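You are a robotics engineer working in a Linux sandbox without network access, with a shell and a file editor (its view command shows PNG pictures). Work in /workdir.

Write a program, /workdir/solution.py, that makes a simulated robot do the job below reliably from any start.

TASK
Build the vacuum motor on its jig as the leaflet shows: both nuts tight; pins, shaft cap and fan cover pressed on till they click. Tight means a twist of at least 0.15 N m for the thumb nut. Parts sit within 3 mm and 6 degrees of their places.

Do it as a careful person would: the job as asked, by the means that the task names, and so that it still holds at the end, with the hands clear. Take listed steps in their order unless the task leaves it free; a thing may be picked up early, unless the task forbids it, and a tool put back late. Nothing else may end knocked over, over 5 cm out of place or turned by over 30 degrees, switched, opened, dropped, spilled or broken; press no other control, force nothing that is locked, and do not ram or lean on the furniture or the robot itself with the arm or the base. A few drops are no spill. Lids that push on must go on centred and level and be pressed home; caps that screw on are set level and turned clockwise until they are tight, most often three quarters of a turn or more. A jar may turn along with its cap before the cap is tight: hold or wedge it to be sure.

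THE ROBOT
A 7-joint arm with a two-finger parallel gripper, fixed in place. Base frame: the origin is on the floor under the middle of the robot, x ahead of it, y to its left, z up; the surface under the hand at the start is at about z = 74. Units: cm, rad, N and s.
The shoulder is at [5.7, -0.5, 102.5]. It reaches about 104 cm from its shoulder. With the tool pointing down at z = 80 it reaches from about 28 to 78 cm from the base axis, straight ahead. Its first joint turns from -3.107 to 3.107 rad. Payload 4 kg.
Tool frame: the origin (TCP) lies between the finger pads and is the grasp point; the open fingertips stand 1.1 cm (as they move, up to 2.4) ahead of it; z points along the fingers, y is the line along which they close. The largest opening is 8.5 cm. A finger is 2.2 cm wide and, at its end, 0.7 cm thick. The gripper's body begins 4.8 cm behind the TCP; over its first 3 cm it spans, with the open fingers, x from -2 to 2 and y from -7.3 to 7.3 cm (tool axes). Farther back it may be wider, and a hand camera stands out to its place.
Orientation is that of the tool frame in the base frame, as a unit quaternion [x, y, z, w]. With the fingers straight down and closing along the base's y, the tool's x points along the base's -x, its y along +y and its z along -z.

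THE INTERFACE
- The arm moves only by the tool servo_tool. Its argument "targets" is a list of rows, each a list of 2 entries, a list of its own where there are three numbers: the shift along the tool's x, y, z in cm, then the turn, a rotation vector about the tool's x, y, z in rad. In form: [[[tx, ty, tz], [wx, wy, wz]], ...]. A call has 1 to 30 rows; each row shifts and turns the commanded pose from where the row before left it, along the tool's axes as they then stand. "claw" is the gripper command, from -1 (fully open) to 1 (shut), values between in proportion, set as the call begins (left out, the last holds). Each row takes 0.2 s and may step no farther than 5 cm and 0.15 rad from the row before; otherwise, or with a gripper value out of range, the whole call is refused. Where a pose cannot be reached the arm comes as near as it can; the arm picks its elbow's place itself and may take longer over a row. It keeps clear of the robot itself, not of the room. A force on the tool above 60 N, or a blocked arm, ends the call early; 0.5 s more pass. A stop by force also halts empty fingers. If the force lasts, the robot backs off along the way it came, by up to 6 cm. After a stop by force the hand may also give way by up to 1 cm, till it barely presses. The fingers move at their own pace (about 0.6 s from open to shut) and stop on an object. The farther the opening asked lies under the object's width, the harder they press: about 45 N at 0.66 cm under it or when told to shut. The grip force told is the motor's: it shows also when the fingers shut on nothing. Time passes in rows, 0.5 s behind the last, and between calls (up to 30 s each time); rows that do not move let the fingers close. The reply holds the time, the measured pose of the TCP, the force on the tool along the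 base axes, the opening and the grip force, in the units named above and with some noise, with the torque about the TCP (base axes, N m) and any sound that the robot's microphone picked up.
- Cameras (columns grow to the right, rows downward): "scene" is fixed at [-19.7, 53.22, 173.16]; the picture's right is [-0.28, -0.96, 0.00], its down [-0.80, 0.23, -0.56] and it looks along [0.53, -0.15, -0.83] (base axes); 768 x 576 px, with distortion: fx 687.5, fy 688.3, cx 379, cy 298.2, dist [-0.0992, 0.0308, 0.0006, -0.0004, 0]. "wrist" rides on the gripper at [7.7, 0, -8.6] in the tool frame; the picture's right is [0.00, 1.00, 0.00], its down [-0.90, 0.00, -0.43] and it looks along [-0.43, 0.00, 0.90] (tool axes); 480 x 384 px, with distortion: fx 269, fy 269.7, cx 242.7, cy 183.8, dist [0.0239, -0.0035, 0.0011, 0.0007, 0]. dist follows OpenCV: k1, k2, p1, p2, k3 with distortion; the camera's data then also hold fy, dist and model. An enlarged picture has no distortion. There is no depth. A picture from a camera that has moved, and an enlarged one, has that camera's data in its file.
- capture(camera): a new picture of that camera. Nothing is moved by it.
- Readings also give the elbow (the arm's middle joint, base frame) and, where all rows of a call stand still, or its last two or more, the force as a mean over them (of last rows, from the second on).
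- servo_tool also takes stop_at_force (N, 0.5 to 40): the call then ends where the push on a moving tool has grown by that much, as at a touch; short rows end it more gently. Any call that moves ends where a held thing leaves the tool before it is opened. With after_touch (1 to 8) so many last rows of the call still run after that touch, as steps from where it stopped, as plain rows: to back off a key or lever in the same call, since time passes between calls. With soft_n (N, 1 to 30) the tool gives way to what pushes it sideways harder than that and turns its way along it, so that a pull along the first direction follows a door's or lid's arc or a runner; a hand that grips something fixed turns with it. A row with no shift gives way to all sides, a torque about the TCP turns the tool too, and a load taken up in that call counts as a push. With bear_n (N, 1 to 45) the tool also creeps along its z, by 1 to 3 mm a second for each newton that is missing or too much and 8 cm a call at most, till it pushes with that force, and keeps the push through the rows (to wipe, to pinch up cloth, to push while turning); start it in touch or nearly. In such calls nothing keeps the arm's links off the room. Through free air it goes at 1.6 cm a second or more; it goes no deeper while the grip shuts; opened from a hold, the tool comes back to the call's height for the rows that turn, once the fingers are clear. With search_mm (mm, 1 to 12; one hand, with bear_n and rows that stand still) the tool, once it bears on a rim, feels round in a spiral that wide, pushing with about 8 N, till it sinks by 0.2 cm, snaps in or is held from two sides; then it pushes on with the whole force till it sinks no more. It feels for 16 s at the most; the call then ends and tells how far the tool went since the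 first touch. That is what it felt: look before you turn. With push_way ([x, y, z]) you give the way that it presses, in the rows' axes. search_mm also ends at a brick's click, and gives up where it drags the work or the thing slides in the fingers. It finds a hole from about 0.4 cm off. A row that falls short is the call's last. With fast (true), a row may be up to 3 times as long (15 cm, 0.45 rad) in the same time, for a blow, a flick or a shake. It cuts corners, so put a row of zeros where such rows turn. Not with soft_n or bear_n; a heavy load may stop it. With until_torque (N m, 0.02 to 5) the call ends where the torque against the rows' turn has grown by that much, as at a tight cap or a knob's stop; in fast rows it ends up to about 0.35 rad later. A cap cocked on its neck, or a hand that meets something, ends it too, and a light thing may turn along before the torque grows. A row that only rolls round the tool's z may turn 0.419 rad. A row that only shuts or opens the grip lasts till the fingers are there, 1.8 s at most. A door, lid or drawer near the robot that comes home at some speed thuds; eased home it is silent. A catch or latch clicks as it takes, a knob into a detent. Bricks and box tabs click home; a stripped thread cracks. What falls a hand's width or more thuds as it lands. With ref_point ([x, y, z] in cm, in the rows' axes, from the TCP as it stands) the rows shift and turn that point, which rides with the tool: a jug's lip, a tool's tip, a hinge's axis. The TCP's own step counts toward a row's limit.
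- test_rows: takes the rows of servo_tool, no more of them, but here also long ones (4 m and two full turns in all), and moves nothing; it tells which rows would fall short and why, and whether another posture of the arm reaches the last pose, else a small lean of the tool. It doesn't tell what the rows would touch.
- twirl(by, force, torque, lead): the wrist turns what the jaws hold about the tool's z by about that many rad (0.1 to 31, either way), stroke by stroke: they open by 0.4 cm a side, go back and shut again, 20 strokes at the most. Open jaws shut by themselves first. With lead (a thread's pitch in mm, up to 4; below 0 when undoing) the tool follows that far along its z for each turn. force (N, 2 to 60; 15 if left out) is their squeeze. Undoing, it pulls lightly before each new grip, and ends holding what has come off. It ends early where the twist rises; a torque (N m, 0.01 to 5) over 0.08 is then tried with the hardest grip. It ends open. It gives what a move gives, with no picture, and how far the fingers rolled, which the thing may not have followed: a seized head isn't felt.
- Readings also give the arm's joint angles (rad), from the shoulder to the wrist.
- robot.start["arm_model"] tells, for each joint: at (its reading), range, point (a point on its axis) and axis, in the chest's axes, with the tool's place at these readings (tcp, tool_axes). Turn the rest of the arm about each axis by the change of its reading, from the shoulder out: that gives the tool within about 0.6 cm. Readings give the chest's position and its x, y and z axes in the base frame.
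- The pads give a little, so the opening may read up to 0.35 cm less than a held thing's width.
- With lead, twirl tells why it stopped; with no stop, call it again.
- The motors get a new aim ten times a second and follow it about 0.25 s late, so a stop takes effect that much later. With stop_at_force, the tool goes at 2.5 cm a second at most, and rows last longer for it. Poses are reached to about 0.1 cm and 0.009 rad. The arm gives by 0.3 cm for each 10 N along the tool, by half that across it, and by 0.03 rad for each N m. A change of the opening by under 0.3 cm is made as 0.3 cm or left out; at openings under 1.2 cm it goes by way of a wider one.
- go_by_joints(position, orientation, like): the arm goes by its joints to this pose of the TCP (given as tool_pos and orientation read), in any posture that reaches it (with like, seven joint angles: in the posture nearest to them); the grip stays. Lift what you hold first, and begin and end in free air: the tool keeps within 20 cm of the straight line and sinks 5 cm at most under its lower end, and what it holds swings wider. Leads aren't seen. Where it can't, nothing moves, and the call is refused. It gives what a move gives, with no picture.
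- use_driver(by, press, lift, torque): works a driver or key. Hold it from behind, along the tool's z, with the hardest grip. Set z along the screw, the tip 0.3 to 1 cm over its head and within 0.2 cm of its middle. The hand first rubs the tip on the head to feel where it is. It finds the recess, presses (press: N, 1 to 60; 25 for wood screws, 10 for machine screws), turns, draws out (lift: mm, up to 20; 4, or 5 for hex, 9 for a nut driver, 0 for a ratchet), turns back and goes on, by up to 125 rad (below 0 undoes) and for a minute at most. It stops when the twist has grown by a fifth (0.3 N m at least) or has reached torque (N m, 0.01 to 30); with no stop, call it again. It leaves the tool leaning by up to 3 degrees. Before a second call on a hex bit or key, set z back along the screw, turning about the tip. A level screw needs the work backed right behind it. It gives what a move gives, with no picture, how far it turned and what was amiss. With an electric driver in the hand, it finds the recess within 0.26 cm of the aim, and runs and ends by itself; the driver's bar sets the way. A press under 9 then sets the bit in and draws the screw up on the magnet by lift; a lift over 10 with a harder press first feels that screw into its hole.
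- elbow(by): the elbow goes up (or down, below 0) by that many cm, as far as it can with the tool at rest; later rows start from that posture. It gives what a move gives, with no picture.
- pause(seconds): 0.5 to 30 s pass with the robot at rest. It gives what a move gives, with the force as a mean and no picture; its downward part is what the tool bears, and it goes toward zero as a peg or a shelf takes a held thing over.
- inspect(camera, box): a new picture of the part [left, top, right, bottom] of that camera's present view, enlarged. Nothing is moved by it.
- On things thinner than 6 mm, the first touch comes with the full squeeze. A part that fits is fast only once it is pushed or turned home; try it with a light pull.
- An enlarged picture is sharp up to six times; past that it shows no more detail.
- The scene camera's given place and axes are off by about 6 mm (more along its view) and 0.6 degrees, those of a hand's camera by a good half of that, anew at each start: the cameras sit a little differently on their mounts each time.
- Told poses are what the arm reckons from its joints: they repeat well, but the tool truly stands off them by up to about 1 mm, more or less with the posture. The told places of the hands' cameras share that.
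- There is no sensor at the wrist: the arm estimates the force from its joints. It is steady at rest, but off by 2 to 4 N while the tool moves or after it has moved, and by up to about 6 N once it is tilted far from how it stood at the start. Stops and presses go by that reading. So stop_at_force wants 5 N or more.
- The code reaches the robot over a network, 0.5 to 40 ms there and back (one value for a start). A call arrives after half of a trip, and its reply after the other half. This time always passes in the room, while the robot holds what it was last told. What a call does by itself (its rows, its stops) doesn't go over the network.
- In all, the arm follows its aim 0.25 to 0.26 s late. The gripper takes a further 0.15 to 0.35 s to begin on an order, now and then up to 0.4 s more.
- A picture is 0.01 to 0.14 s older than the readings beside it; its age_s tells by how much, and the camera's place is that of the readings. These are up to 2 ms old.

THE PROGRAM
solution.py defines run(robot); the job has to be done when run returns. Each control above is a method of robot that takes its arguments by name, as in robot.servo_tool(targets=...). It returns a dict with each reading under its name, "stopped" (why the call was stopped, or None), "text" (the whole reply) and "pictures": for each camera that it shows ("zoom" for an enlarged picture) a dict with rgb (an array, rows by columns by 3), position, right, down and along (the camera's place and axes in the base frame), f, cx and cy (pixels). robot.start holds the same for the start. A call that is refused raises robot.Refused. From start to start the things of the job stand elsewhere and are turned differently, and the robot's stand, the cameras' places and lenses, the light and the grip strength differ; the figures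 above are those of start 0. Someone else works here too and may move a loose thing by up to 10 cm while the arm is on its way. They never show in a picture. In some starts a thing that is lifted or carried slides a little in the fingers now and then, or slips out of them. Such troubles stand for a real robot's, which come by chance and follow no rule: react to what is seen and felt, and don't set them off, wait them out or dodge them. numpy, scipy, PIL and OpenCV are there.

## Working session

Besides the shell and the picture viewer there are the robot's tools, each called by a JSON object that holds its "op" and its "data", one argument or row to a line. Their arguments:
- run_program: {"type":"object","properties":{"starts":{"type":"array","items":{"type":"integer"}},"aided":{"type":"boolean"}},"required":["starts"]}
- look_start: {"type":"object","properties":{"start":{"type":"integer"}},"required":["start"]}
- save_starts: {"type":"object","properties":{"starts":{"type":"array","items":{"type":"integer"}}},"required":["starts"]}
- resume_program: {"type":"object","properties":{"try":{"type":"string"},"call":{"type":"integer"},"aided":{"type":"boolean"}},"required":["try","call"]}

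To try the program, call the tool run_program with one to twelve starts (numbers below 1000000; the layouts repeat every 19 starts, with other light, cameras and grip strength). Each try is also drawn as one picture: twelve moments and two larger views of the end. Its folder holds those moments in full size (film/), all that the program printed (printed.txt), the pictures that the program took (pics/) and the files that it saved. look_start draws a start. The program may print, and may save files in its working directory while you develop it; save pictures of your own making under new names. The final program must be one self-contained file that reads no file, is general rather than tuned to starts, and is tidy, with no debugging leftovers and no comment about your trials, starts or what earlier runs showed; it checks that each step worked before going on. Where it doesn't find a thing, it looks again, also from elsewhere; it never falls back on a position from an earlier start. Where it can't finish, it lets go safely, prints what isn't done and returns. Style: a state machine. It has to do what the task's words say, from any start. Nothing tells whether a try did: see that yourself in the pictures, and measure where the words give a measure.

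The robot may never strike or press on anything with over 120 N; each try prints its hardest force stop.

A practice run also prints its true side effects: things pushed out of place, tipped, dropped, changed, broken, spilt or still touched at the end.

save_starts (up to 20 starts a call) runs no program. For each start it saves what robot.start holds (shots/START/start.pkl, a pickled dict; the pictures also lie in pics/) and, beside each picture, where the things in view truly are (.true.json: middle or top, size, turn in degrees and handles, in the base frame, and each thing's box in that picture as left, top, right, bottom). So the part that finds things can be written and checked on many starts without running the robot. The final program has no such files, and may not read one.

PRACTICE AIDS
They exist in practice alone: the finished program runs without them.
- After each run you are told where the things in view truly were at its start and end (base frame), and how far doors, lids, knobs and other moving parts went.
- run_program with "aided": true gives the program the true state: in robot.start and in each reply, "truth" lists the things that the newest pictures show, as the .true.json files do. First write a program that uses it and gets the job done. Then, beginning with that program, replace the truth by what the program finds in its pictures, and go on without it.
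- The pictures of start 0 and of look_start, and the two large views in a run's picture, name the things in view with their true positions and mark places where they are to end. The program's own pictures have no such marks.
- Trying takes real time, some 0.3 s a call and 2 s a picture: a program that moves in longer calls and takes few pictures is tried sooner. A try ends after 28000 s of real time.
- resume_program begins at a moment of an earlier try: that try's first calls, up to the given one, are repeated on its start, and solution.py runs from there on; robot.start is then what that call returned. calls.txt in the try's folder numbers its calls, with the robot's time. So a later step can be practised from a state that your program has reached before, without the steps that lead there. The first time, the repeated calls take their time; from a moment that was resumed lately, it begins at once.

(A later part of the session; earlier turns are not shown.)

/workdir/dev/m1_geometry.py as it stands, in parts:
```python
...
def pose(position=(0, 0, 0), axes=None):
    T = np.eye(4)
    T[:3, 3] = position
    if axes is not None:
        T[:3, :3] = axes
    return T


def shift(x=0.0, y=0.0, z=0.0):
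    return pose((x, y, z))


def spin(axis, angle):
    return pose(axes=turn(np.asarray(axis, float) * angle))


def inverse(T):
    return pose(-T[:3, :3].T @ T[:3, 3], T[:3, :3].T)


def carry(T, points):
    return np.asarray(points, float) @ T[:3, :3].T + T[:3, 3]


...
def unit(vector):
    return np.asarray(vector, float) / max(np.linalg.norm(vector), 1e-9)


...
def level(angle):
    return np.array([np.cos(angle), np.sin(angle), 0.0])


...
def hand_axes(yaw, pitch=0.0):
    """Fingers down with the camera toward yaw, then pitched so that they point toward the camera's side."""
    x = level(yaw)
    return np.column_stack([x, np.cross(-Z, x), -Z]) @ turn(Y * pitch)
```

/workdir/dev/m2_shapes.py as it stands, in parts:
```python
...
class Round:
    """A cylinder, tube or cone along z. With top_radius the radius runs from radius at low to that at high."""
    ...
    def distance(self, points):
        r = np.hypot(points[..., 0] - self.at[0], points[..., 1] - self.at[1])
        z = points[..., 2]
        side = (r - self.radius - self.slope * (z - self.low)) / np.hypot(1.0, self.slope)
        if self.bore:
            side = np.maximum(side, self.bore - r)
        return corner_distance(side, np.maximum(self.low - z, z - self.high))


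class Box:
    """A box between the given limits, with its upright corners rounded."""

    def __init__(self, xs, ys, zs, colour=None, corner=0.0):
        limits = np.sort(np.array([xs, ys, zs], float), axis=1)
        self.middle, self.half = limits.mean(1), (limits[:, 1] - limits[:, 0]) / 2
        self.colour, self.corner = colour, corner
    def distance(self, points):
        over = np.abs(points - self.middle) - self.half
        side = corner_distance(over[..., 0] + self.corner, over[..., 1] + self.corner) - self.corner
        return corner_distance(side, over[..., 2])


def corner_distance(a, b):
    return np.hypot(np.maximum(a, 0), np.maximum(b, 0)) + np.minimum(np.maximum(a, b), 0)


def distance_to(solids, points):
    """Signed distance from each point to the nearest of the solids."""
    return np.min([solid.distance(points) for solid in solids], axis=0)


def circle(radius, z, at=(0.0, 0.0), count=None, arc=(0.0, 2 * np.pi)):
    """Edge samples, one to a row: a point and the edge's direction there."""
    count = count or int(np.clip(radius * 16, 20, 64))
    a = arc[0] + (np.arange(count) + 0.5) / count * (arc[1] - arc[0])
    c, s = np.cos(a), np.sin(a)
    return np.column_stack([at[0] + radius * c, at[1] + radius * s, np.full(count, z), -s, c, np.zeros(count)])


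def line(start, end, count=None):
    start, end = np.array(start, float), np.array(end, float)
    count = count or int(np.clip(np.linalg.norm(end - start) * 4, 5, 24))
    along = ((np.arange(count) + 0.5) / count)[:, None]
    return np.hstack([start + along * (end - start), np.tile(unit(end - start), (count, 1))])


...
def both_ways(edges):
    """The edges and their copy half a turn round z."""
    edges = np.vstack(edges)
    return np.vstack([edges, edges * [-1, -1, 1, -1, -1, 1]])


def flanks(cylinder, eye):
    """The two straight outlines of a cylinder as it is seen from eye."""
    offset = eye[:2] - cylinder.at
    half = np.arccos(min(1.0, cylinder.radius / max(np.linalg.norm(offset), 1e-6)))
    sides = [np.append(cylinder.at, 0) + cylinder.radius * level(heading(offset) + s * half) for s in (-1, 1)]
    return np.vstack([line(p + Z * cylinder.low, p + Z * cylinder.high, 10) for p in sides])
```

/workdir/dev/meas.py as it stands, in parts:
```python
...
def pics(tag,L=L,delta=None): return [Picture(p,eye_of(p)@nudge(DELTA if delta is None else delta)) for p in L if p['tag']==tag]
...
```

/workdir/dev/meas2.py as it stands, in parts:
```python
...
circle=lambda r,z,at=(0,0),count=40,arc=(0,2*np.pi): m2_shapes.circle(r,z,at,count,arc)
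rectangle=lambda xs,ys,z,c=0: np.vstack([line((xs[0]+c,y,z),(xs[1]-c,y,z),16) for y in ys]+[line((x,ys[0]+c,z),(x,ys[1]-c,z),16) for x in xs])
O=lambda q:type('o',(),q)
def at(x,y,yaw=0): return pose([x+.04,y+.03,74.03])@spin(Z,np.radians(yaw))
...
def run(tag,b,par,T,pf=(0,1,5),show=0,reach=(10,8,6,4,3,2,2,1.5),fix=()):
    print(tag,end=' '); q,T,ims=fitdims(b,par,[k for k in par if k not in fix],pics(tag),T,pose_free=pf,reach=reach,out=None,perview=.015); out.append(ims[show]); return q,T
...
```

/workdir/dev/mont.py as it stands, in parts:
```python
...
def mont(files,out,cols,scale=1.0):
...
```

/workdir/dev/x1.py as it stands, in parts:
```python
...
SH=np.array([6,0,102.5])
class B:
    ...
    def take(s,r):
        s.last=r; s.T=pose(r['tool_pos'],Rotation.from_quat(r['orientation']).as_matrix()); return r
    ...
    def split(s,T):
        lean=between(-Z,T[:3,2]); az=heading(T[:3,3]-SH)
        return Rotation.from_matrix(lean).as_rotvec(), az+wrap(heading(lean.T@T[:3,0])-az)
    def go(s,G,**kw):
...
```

View /tmp/v/a.png

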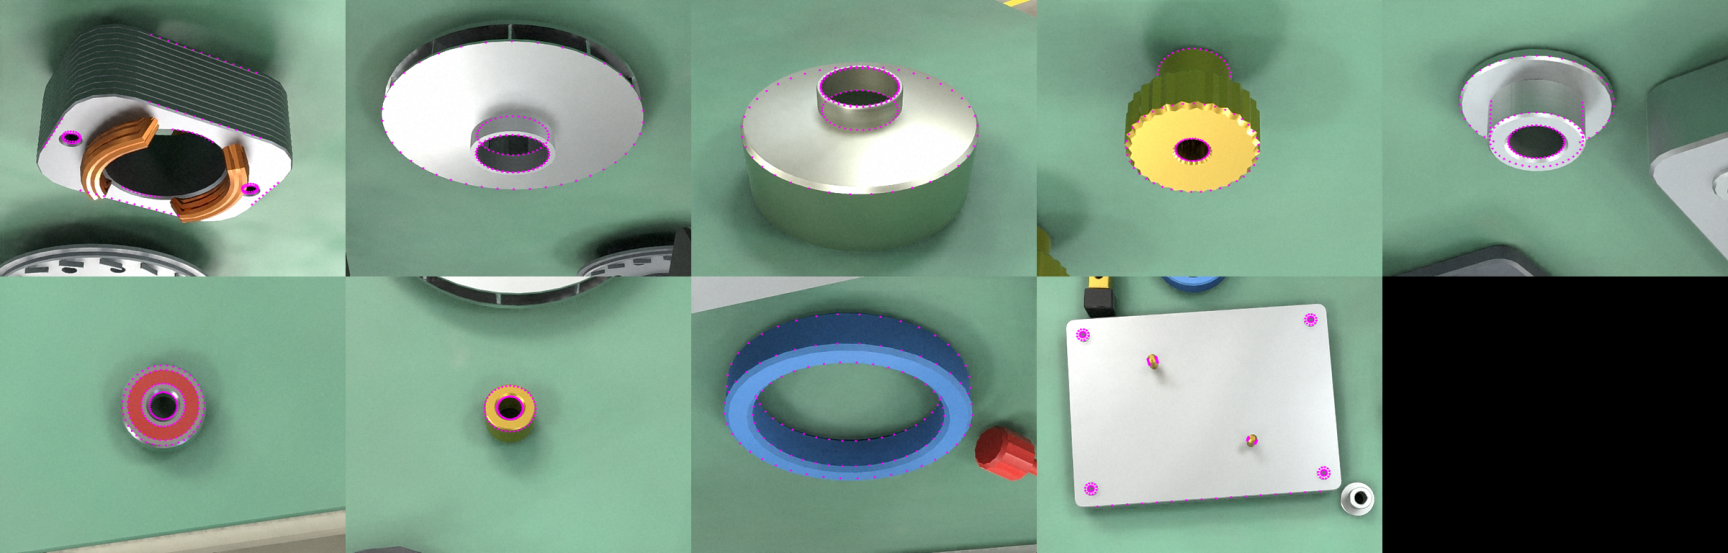

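View /tmp/v/b.png

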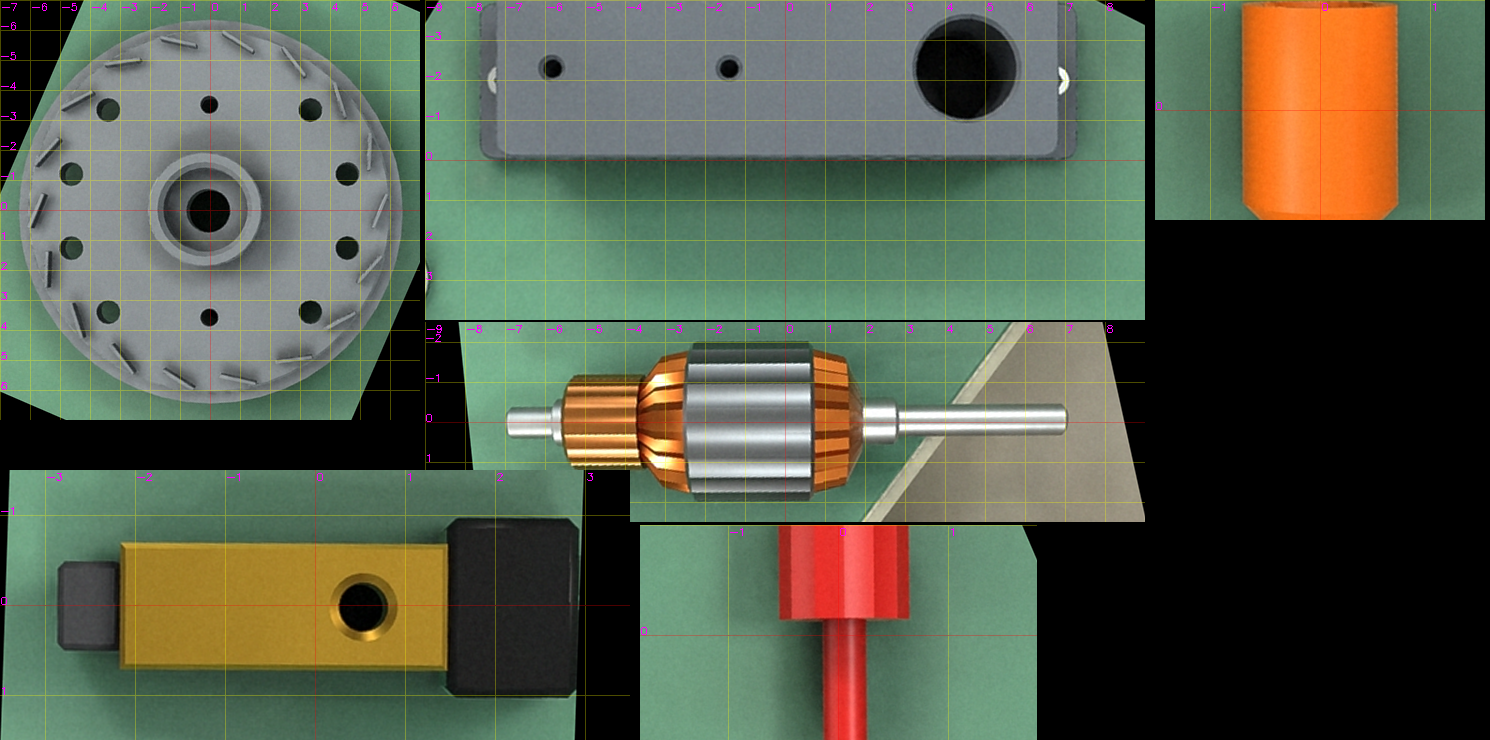

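```bash
cd /workdir/dev; rm -f /tmp/v/*.png; cat > meas3.py <<'E'
from meas2 import *
def block(q):
    g=O(q); S=[Box((-g.x,g.x),(-g.y,g.y),(0,g.z-.02),corner=.3),Box((-g.fx,g.fx),(-g.y,g.y),(0,g.fz-.02),corner=.3)]
    return S,np.vstack([rectangle((-g.x,g.x),(-g.y,g.y),g.z,.4),circle(g.r,g.hz,(g.a,0),16),circle(g.r,g.hz,(g.b,0),16),circle(g.R,g.Hz,(g.c,0)),both_ways([line((g.fx,-1.8,g.fz),(g.fx,1.8,g.fz),10)])]),[]
def holder(q):
    g=O(q); S=[Box((g.a,g.b),(-g.y,g.y),(.05,g.z-.02)),Box((g.b,g.c),(-g.Y,g.Y),(0,g.Z-.02)),Box((g.d,g.a),(-g.w,g.w),(.3,g.zb-.02))]
    return S,np.vstack([rectangle((g.a,g.b),(-g.y,g.y),g.z,.1),rectangle((g.b,g.c),(-g.Y,g.Y),g.Z,.2),rectangle((g.d,g.a),(-g.w,g.w),g.zb,.1),circle(g.r,g.hz,(0,0),20)]),[]
def pin(q):
    g=O(q); S=[Round(g.R,0,g.h),Round(g.r,-g.l+.15,0)]
    return S,np.vstack([circle(g.R,0),circle(g.R-.04,g.h),circle(g.t,-g.l,count=12)]),S
def cap(q):
    g=O(q); S=[Round(g.R,0,g.h)]
    return S,np.vstack([circle(g.R,0),circle(g.b,0),circle(g.t,g.H)]),S
def rotor(q):
    g=O(q); S=[Round(g.r,0,g.z1),Round(g.s,g.z1,g.z2),Round(g.c,g.z2,g.z3),Round(g.R,g.z4,g.z5),Round(g.s,g.z6,g.z7),Round(g.r,g.z7,g.z8-.1)]
    return S+[Round(1.1,g.z3,g.z4,top_radius=1.8),Round(1.8,g.z5,g.z6,top_radius=1.2)],np.vstack([circle(g.r-.04,0),circle(g.s,g.z1),circle(g.c,g.z2),circle(g.c,g.z3),circle(g.R,g.z4),circle(g.R,g.z5),circle(g.s,g.z7),circle(g.r-.05,g.z8)]),S
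def lie(T): return T@spin(Y,np.pi/2)
run('fan bracket',bracket,dict(R=6.35,z0=1.1,z1=1.3,r=6.05,z2=1.8,bo=1.75,bi=1.35,bz=3,c=.68,cz=2.2,hr=.29,vr=.39,vR=4.75,a0=-45,a1=-15,a2=15,a3=45),at(23.2,70,-80),show=3,reach=(5,4,3,2,2,1.5))
run('block',block,dict(x=7,y=2.2,z=3,fx=8,fz=.3,r=.23,hz=2.92,a=-5.55,b=-1.1,c=4.8,R=1.25,Hz=2.92),at(59,17,-45)@shift(-.27,2.25),show=3,reach=(8,6,4,3,2,2,1.5))
run('holder',holder,dict(a=-2.7,b=.93,c=2.38,d=-3.39,y=.7,Y=1,z=1.33,Z=1.35,w=.5,zb=1.1,r=.27,hz=1.25),at(29.1,31.4,56)@shift(.52),show=3,reach=(8,6,4,3,2,2,1.5))
run('pin',pin,dict(R=.6,h=1.1,r=.2,l=1.5,t=.08),lie(at(67.4,5.3,72)@shift(.15,0,.6)),(0,1,2,5),show=0)
run('cap',cap,dict(R=.7,h=1.8,H=2,b=.42,t=.5),lie(at(62.3,38,-11)@shift(-1,0,.7)),(0,1,2,5),show=0)
run('wound rotor',rotor,dict(r=.39,z1=1.1,s=.55,z2=1.4,c=1.2,z3=3.3,z4=4.55,z5=7.65,R=1.97,z6=8.9,z7=9.75,z8=14),lie(at(55.9,.4,-98)@shift(-6.95,0,1.95)),(0,1,2,5),show=0,reach=(5,4,3,2,2,1.5))
mont(out,'/tmp/v/a.png',3,.9)
E
python3 meas3.py
```

```text
fan bracket {'R': 6.343, 'z0': 1.1, 'z1': 1.658, 'r': 5.917, 'z2': 1.825, 'bo': 1.718, 'bi': 1.298, 'bz': 2.932, 'c': 0.682, 'cz': 2.381, 'hr': 0.274, 'vr': 0.373, 'vR': 4.695, 'a0': -45.0, 'a1': -14.998, 'a2': 15.018, 'a3': 45.04} pos [23.227 69.723 74.03 ] yaw -79.99 views 0.289
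block {'x': 6.995, 'y': 2.189, 'z': 3.138, 'fx': 8.005, 'fz': 0.077, 'r': 0.214, 'hz': 3.098, 'a': -5.597, 'b': -1.194, 'c': 4.713, 'R': 1.241, 'Hz': 3.103} pos [60.507 18.773 74.03 ] yaw -45.05 views 0.07
holder {'a': -2.699, 'b': 0.935, 'c': 2.389, 'd': -3.411, 'y': 0.698, 'Y': 0.995, 'z': 1.417, 'Z': 1.367, 'w': 0.502, 'zb': 1.201, 'r': 0.267, 'hz': 1.381} pos [29.45  31.885 74.03 ] yaw 55.73 views 0.095
pin {'R': 0.588, 'h': 1.086, 'r': 0.197, 'l': 1.495, 't': 0.004} pos [67.533  5.477 74.639] yaw 72.5 views 0.025
cap {'R': 0.698, 'h': 1.8, 'H': 1.992, 'b': 0.419, 't': 0.513} pos [61.378 38.194 74.814] yaw -10.63 views 0.163
wound rotor {'r': 0.401, 'z1': 1.181, 's': 0.6, 'z2': 1.383, 'c': 1.19, 'z3': 3.335, 'z4': 4.549, 'z5': 7.534, 'R': 1.992, 'z6': 8.899, 'z7': 9.543, 'z8': 13.815} pos [56.894  7.223 75.9  ] yaw -97.67 views 0.146
```

View /tmp/v/a.png

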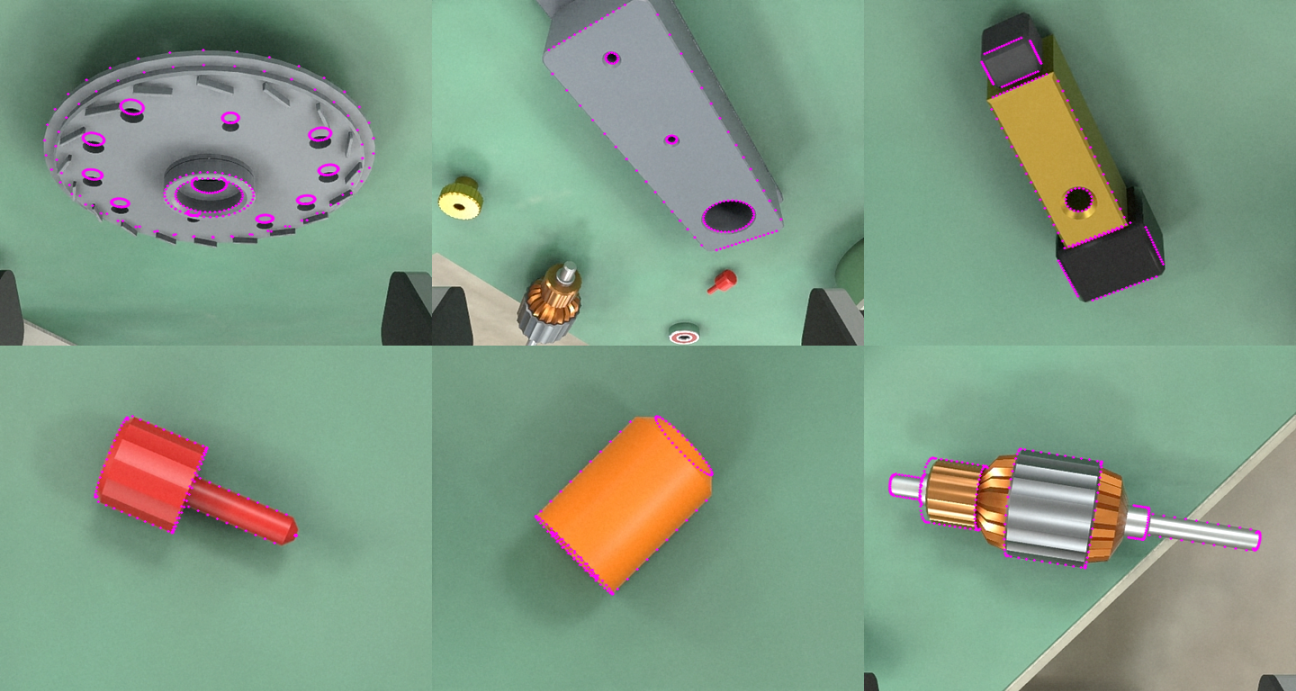

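```bash
cd /workdir/dev; rm -f /tmp/v/*.png; cat > meas4.py <<'E'
src=open('meas3.py').read().split("run('fan bracket'")[0]; exec(src)
def bracket2(q):
    g=O(q); S=[Round(g.R,g.z0,g.z1-.03),Round(g.r-.03,g.z1,g.z2-.03),Round(g.bo-.03,g.z2,g.bz-.05,bore=g.bi)]
    return S,np.vstack([circle(g.R,g.z1),circle(g.R,g.z0),circle(g.r,g.z2),circle(g.bo,g.bz),circle(g.bi,g.iz),circle(g.c,g.cz),both_ways([circle(g.hr,g.z2,(0,3.5),14)]+[circle(g.vr,g.z2,g.vR*level(np.radians(a))[:2],14) for a in (-45,-15,15,45)])]),[]
run('fan bracket',bracket2,dict(R=6.35,z0=1.45,z1=1.7,r=5.95,z2=2.1,bo=1.75,bi=1.3,bz=3,iz=2.9,c=.68,cz=2.3,hr=.28,vr=.38,vR=4.7),at(23.2,70,-80),show=3,reach=(4,4,3,2,2,1.5))
run('wound rotor',rotor,dict(r=.4,z1=1.15,s=.6,z2=1.4,c=1.2,z3=3.3,z4=4.55,z5=7.55,R=2,z6=8.9,z7=9.65,z8=13.9),lie(at(55.9,.4,-98)@shift(-6.95,0,1.97)),(0,1,5),show=2,reach=(4,3,2,2,1.5))
def stator2(q):
    g=O(q); S=[Box((-2.9,2.9),(-4.1,4.1),(1,3.6),corner=1.8)]
    c=[circle(g.cr,g.z,(a*(g.x-g.cr),g.y-g.cr),8,(np.pi/4*(2-a)-.6,np.pi/4*(2-a)+.6)) for a in(1,-1)]
    return S,np.vstack([both_ways(c+[line((g.x,-2.2,g.z),(g.x,2.2,g.z),14),line((-1,g.y,g.z),(1,g.y,g.z),8),circle(g.hr,g.hz,(0,3.5),20),circle(g.b,g.bz,arc=(-.4,.4),count=10)])]),[]
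run('wound stator',stator2,dict(x=2.95,y=4.2,z=3.8,hr=.29,hz=3.72,b=2.14,bz=3.7,cr=1.8),at(13.8,56,-139),show=0,reach=(5,4,3,2,2,1.5))
mont(out,'/tmp/v/a.png',3,1)
# leaflet corners from the scene picture of start 0
st=pickle.load(open('../shots/0/start.pkl','rb')); j=json.load(open('../runs/002_start0/pics/001_zoom.json'))
def ray(u): return np.array([j['right'],j['down'],j['along']]).T@[(u[0]-j['cx'])/j['f'],(u[1]-j['cy'])/j['f'],1]
C=np.array(j['position']); g=lambda u:C+ray(u)*(74-C[2])/ray(u)[2]
a,b,c=g((355,570)),g((637,294)),g((205,470)); J=inverse(at(46.34,35,-45)); print(carry(J,[a,b,c]))
for u,foot in(((139,287),a),((499,15),b)):
    n=unit(b-a); t=((foot-C)@n)/(ray(u)@n); print(carry(J,C+t*ray(u)))
print(carry(J,[60.507,18.773,74]))
E
python3 meas4.py
```

```text
fan bracket {'R': 6.395, 'z0': 1.589, 'z1': 1.782, 'r': 5.91, 'z2': 2.088, 'bo': 1.773, 'bi': 1.322, 'bz': 2.947, 'iz': 2.836, 'c': 0.691, 'cz': 2.295, 'hr': 0.272, 'vr': 0.371, 'vR': 4.695} pos [23.215 70.012 74.03 ] yaw -80.0 views 0.042
wound rotor {'r': 0.399, 'z1': 1.188, 's': 0.598, 'z2': 1.323, 'c': 1.187, 'z3': 3.329, 'z4': 4.546, 'z5': 7.432, 'R': 1.981, 'z6': 8.896, 'z7': 9.527, 'z8': 13.806} pos [56.896  7.196 76.   ] yaw -97.67 views 0.079
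wound stator {'x': 2.89, 'y': 4.141, 'z': 3.776, 'hr': 0.286, 'hz': 3.675, 'b': 2.144, 'bz': 3.672, 'cr': 1.706} pos [13.853 55.985 74.03 ] yaw -138.79 views 0.046
[[-1.63703642e+01  2.33047098e+01 -3.00000000e-02]
 [ 2.57350414e+01  1.83685678e+01 -3.00000000e-02]
 [-1.40628362e+01  4.25367235e+01 -3.00000000e-02]]
[-14.56277836  38.7234591   25.93977314]
[27.45681893 33.05537035 26.53050195]
[21.48473244 -1.50613744 -0.03      ]
```

View /tmp/v/a.png

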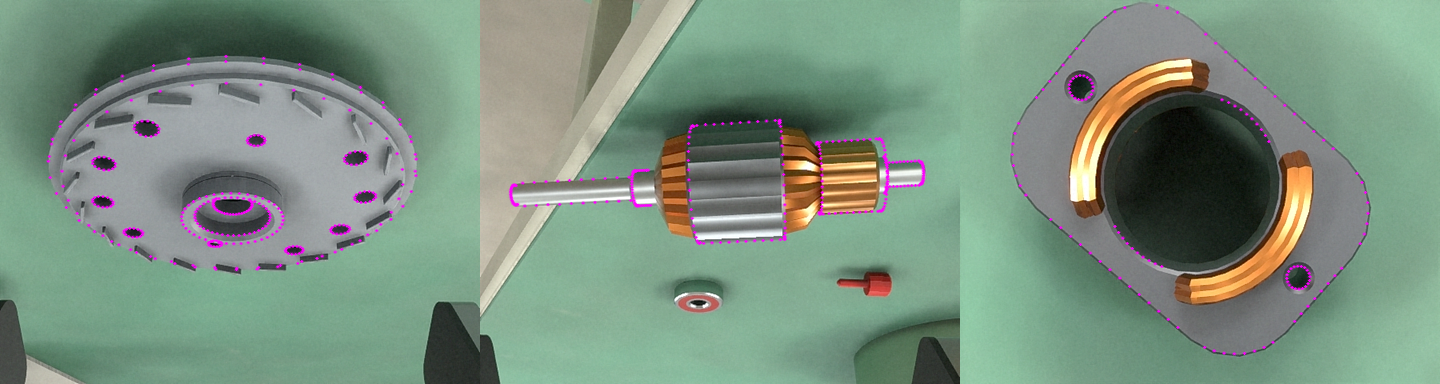

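```bash
cd /workdir
cat > dev/m3_parts.py <<'E'
from m2_shapes import *


# ---------------------------------------------------------------- the things on the bench

UPRIGHT, LYING, INVERTED = np.eye(4), spin(Y, np.pi / 2), spin(Y, np.pi)


class Kind:
    """A thing's shape, with its origin on its axis at its foot as the leaflet shows it.

    solids: what it is made of. paint: colour patches on it. edges: what a picture shows of it.
    barrels: its cylinders whose straight outlines show. period: the turn about z after which it looks the same
    (0 for a round thing). rests: the ways in which it may lie, the usual one first.
    """

    def __init__(self, name, solids, edges, paint=(), barrels=(), period=0.0, rests=(UPRIGHT,)):
        self.name, self.solids, self.paint, self.period = name, list(solids), list(paint), period
        self.edges = np.vstack(edges)
        self.barrels = [self.solids[k] for k in barrels]
        self.skin = np.vstack([solid.skin() for solid in self.solids])
        self.middle = (self.skin.min(0) + self.skin.max(0)) / 2
        self.radius = np.linalg.norm(self.skin - self.middle, axis=1).max()
        self.height = self.skin[:, 2].max()
        self.rests = [self.settled(rest) for rest in rests]

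    def settled(self, rest):
        """The rest's pose over a floor at z = 0, with the thing's middle above the origin."""
        x, y, _ = carry(rest, self.middle)
        return shift(-x, -y, -carry(rest, self.skin)[:, 2].min()) @ rest

    def outline(self, eye):
        return np.vstack([self.edges] + [flanks(barrel, eye) for barrel in self.barrels])


def hole(radius, z, at=(0.0, 0.0)):
    return Round(radius, z - 0.1, z + 0.01, "dark", at=at)


PLATE_TOP = 1.5
JIG_PIN = np.array([3.1, -2.9])
ROD = np.array([0.0, 3.5])
PIN_HOLE = np.array([4.7, 0.0])
SCREWS = [(a * 7.8, b * 5.3) for a in (-1, 1) for b in (-1, 1)]
VENTS = [4.7 * level(a)[:2] for a in np.radians([-45, -15, 15, 45])]
SOCKET = np.array([4.71, 0.0])
SIDES = (-1, 1)

JIG = Kind(
    "jig",
    [Box((-9, 9), (-6.5, 6.5), (0, PLATE_TOP), "pale", 0.6)]
    + [Round(0.28, PLATE_TOP, 2.7, at=s * JIG_PIN) for s in SIDES],
    [rectangle((-8.98, 8.98), (-6.48, 6.48), 1.42, 1.0)] + [circle(0.2, PLATE_TOP, at, 12) for at in SCREWS],
    barrels=(1, 2), period=np.pi)

STAND = Kind(
    "stand",
    [Box((-7, 7), (-2.2, 2.2), (0, 3.15), "grey", 0.3), Box((-8, 8), (-2.2, 2.2), (0, 0.3), None, 0.3)],
    [rectangle((-7, 7), (-2.19, 2.19), 3.15, 0.4), circle(1.25, 3.13, SOCKET, 40),
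     circle(0.22, 3.13, (-5.6, 0), 14), circle(0.22, 3.13, (-1.2, 0), 14)],
    paint=[hole(1.2, 3.15, SOCKET)], period=2 * np.pi)

LEAFLET = Kind(
    "leaflet",
    [Box((-21.1, 21.1), (0, 30), (-0.2, 0), "pale")],
    [rectangle((-21.1, 21.1), (0, 30), 0)] + [line((-20, y, 0), (20, y, 0)) for y in (0.8, 9.5, 18.3, 27.0)],
    period=2 * np.pi, rests=(spin(X, np.radians(60)),))

FRAME = Kind(
    "end frame",
    [Round(0.24, 5.2, 11.6, at=s * ROD) for s in SIDES] + [Round(0.5, 0.6, 5.2, at=s * ROD) for s in SIDES]
    + [Box((s * 2.2, s * 5.5), (-1.04, 1.04), (0, 4.16), "dim") for s in SIDES]
    + [Box((-5.68, 5.68), (-4.58, 4.58), (0, 0.6), "dim", 2.9), Round(1.75, 0, 1.52, "dim", bore=1.32)],
    [both_ways([line((-2.7, 4.58, 0.6), (2.7, 4.58, 0.6), 12), circle(0.313, 0.6, JIG_PIN),
                circle(0.675, 0.6, (2.9, 2.7)), rectangle((2.21, 5.51), (-1.04, 1.04), 4.16),
                circle(0.23, 4.16, PIN_HOLE, 12), circle(0.5, 5.2, ROD, 12), circle(0.145, 11.7, ROD, 8)]),
     circle(1.757, 1.52), circle(1.327, 1.52)],
    barrels=(0, 1, 2, 3), period=np.pi)

BEARING = Kind(
    "bearing",
    [Round(1.235, 0, 0.8, "pale", bore=0.41)],
    [circle(radius, z, count=32) for radius, z in ((1.075, 0.81), (0.656, 0.81), (0.417, 0.72), (1.235, 0.76))],
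    paint=[Round(1.075, -0.01, 0.81, "red", bore=0.656), Round(0.4, 0.1, 0.7, "dark")])

STATOR = Kind(
    "stator",
    [Box((-2.9, 2.9), (-4.15, 4.15), (0.8, 3.76), "grey", 1.7), Round(2.9, 0, 4.6, bore=2.2, at=(0, 0))],
    [both_ways([line((2.9, -2.3, 3.77), (2.9, 2.3, 3.77), 14), line((-1, 4.15, 3.77), (1, 4.15, 3.77), 8),
                circle(1.7, 3.77, (1.2, 2.45), 8, (0.2, 1.4)), circle(1.7, 3.77, (-1.2, 2.45), 8, (1.75, 2.95)),
                circle(0.286, 3.73, ROD), circle(2.15, 3.73, count=10, arc=(-0.4, 0.4))])],
    paint=[Round(2.1, 3.7, 3.8, "dark")]
    + [Round(0.35, 4.0, 4.62, "copper", at=s * 2.58 * level(a)[:2]) for s in SIDES for a in np.linspace(0.8, 2.34, 9)],
    period=np.pi)

ROTOR = Kind(
    "rotor",
    [Round(0.4, 0, 1.18, "pale"), Round(1.19, 1.38, 3.33, "copper"), Round(1.98, 4.55, 7.5, "grey"),
     Round(0.6, 8.9, 9.55, "pale"), Round(0.4, 9.55, 13.8, "pale"), Round(0.6, 1.18, 1.38),
     Round(1.1, 3.33, 4.55, "copper", top_radius=1.75), Round(1.8, 7.5, 8.6, "copper", top_radius=1.5),
     Round(1.5, 8.6, 8.9, top_radius=0.7)],
    [circle(0.36, 0, count=14), circle(1.19, 1.42), circle(1.19, 3.33), circle(1.98, 4.55), circle(1.98, 7.5),
     circle(0.6, 9.55, count=14), circle(0.36, 13.83, count=14)],
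    barrels=(0, 1, 2, 3, 4), rests=(LYING,))

HOLDER = Kind(
    "brush holder",
    [Box((-2.7, 0.93), (-0.7, 0.7), (0, 1.4), "brass"), Box((0.93, 2.39), (-1, 1), (0, 1.37), "dark", 0.15),
     Box((-3.41, -2.7), (-0.5, 0.5), (0.2, 1.2), "dim")],
    [rectangle((-2.7, 0.935), (-0.7, 0.7), 1.41, 0.1), rectangle((0.935, 2.39), (-0.995, 0.995), 1.37, 0.2),
     rectangle((-3.41, -2.7), (-0.5, 0.5), 1.2, 0.1), circle(0.267, 1.38)],
    paint=[hole(0.3, 1.4)], period=2 * np.pi)

PIN = Kind(
    "lock pin",
    [Round(0.59, 1.5, 2.59, "red"), Round(0.197, 0.15, 1.5, "red"), Round(0.05, 0, 0.15, "red", top_radius=0.197)],
    [circle(0.59, 1.5), circle(0.55, 2.59), circle(0.08, 0, count=8)],
    barrels=(0, 1), rests=(LYING,))

BRACKET = Kind(
    "fan bracket",
    [Round(6.39, 1.59, 1.78, "grey"), Round(5.91, 1.78, 2.08, "grey", bore=0.69),
     Round(1.77, 2.08, 2.94, "grey", bore=1.32), Box((-2.9, 2.9), (-4.2, 4.2), (0, 1.59), None, 1.7)],
    [circle(6.395, 1.78), circle(1.773, 2.95), circle(1.322, 2.9), circle(0.69, 2.3),
     both_ways([circle(0.272, 2.09, ROD, 14)] + [circle(0.371, 2.09, at, 12) for at in VENTS])],
    paint=[hole(0.65, 2.3)] + [Round(0.37, 2.0, 2.1, "hole", at=s * at) for s in SIDES for at in VENTS],
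    period=np.pi)

NUT = Kind(
    "thumb nut",
    [Round(1.07, 0.8, 1.65, "brass", bore=0.27), Round(0.61, 0, 0.8, "brass", bore=0.27)],
    [circle(1.072, 1.64, count=32), circle(0.273, 1.64), circle(0.613, 0)],
    paint=[Round(0.27, 0.05, 1.6, "dark")], barrels=(0, 1))

SPACER = Kind(
    "spacer",
    [Round(0.85, 0, 0.95, "brass", bore=0.42)],
    [circle(0.85, 0.94, count=32), circle(0.425, 0.93), circle(0.85, 0.05)],
    paint=[Round(0.42, 0.1, 0.9, "dark")], barrels=(0,))

IMPELLER = Kind(
    "impeller",
    [Round(5.49, 0, 1.0, "pale", bore=1.53), Round(1.78, 1.0, 2.11, bore=1.53), Round(1.53, 0, 0.25, bore=0.42)],
    [circle(5.49, 1.01), circle(1.533, 2.11, count=40), circle(1.78, 2.11), circle(0.42, 0.22)],
    paint=[hole(0.42, 0.25)])

COLLAR = Kind(
    "collar",
    [Round(0.74, 0.17, 0.87, "pale", bore=0.42), Round(1.19, 0, 0.17, "pale", bore=0.42)],
    [circle(1.194, 0.16, count=32), circle(0.428, 0.86), circle(0.73, 0.86)],
    paint=[Round(0.42, 0.1, 0.8, "dark")], barrels=(0,))

CAP = Kind(
    "shaft cap",
    [Round(0.7, 0, 1.8, "orange"), Round(0.7, 1.8, 2.0, "orange", top_radius=0.51)],
    [circle(0.698, 0), circle(0.42, 0), circle(0.51, 2.0), circle(0.698, 1.8)],
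    barrels=(0,), rests=(LYING,))

COVER = Kind(
    "fan cover",
    [Round(6.3, 0, 3.45, bore=2.0), Round(6.15, 3.45, 4.25, "pale", bore=2.0, top_radius=2.3),
     Round(2.17, 4.2, 5.47, bore=1.98)],
    [circle(6.25, 3.5), circle(1.983, 5.5, count=48), circle(2.17, 5.45)],
    paint=[hole(1.6, 5.0)])

SEAL = Kind(
    "inlet seal",
    [Round(2.89, 0.05, 0.92, "blue", bore=2.24)],
    [circle(2.894, 0.9), circle(2.242, 0.9), circle(2.894, 0.12), circle(2.242, 0.12)])
E
python3 - <<'E'
import re
p='/workdir/dev/m2_shapes.py'; s=open(p).read()
s=s.replace('''        return corner_distance(side, np.maximum(self.low - z, z - self.high))
''','''        return corner_distance(side, np.maximum(self.low - z, z - self.high))

    def skin(self):
        """Points spread over its outside."""
        heights = np.linspace(self.low, self.high, 2 + int((self.high - self.low) / 0.8))
        rings = [(self.radius + self.slope * (z - self.low), z) for z in heights]
        rings += [(r, z) for radius, z in (rings[0], rings[-1]) for r in np.arange(self.bore + 0.01, radius, 1.0)]
        return np.vstack([circle(r, z, self.at, 4 * int(2 + 1.5 * r), (-0.0, 2 * np.pi))[:, :3] for r, z in rings])
''')
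s=s.replace('''        return corner_distance(side, over[..., 2])
''','''        return corner_distance(side, over[..., 2])

    def skin(self, spacing=0.8):
        """Points spread over its outside."""
        grid = np.stack(np.meshgrid(*[np.linspace(-1, 1, 2 + int(2 * h / spacing)) for h in self.half]), -1)
        points = grid[np.abs(grid).max(-1) == 1] * self.half
        core = np.clip(points[:, :2], self.corner - self.half[:2], self.half[:2] - self.corner)
        out = points[:, :2] - core
        points[:, :2] = core + out * np.minimum(1, self.corner / (np.linalg.norm(out, axis=1)[:, None] + 1e-9))
        return self.middle + points
''')
s=s.replace("4 * int(2 + 1.5 * r), (-0.0, 2 * np.pi))","4 * int(3 + 1.5 * r))")
s=s.replace("a = arc[0] + (np.arange(count) + 0.5) / count * (arc[1] - arc[0])","a = arc[0] + np.arange(count) / count * (arc[1] - arc[0])")
open(p,'w').write(s)
E
cat > solution.py <<'E'
import sys,os; sys.path.insert(0,'/workdir/dev')
from x1 import *
def run(robot):
    b=B(robot)
    G=b.cmd.copy(); G[2,3]=max(G[2,3],108); b.go(G)
    first=True
    for ring,(rho,z,pitch) in enumerate([(52,110,.17),(66,110,.55)]):
        A=np.radians(np.arange(-20,95,27.5))
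        for az in (A if ring==0 else A[::-1]-.1):
            G=pose(SH*[1,1,0]+rho*level(az)+Z*z,hand_axes(az,pitch))
            if first:
                b.take(robot.go_by_joints(position=G[:3,3].tolist(),orientation=Rotation.from_matrix(G[:3,:3]).as_quat().tolist(),like=[az,0.3,0,1.5,0,1.3,0])); b.cmd=G; first=False
            b.go(G)
            for box in ([20,15,260,207],[220,15,460,207]):
                pic=robot.inspect(camera='wrist',box=box)['pictures']['zoom']; pic.update(tag='survey',tool=b.T.copy()); b.pics.append(pic)
    sc=robot.capture(camera='scene')
    pickle.dump((b.pics,robot.start,sc),open('pics.pkl','wb'))
E
cd dev; python3 -c "
from m3_parts import *
for k in (JIG,STAND,LEAFLET,FRAME,ROTOR,PIN,COVER): print(k.name,len(k.skin),len(k.edges),k.middle,k.radius)"
```

```text
jig 1064 144 [0.   0.   1.35] 10.94013036256939
stand 718 144 [0.    0.    1.575] 8.339278149193145
leaflet 4212 192 [ 0.  15.  -0.1] 25.888607533044336
end frame 1244 301 [0.  0.  5.8] 8.447586588796536
rotor 844 144 [0.  0.  6.9] 6.911584478250989
lock pin 168 48 [0.    0.    1.295] 1.4230688669210636
fan cover 1024 146 [0.    0.    2.735] 6.868058313672067
```

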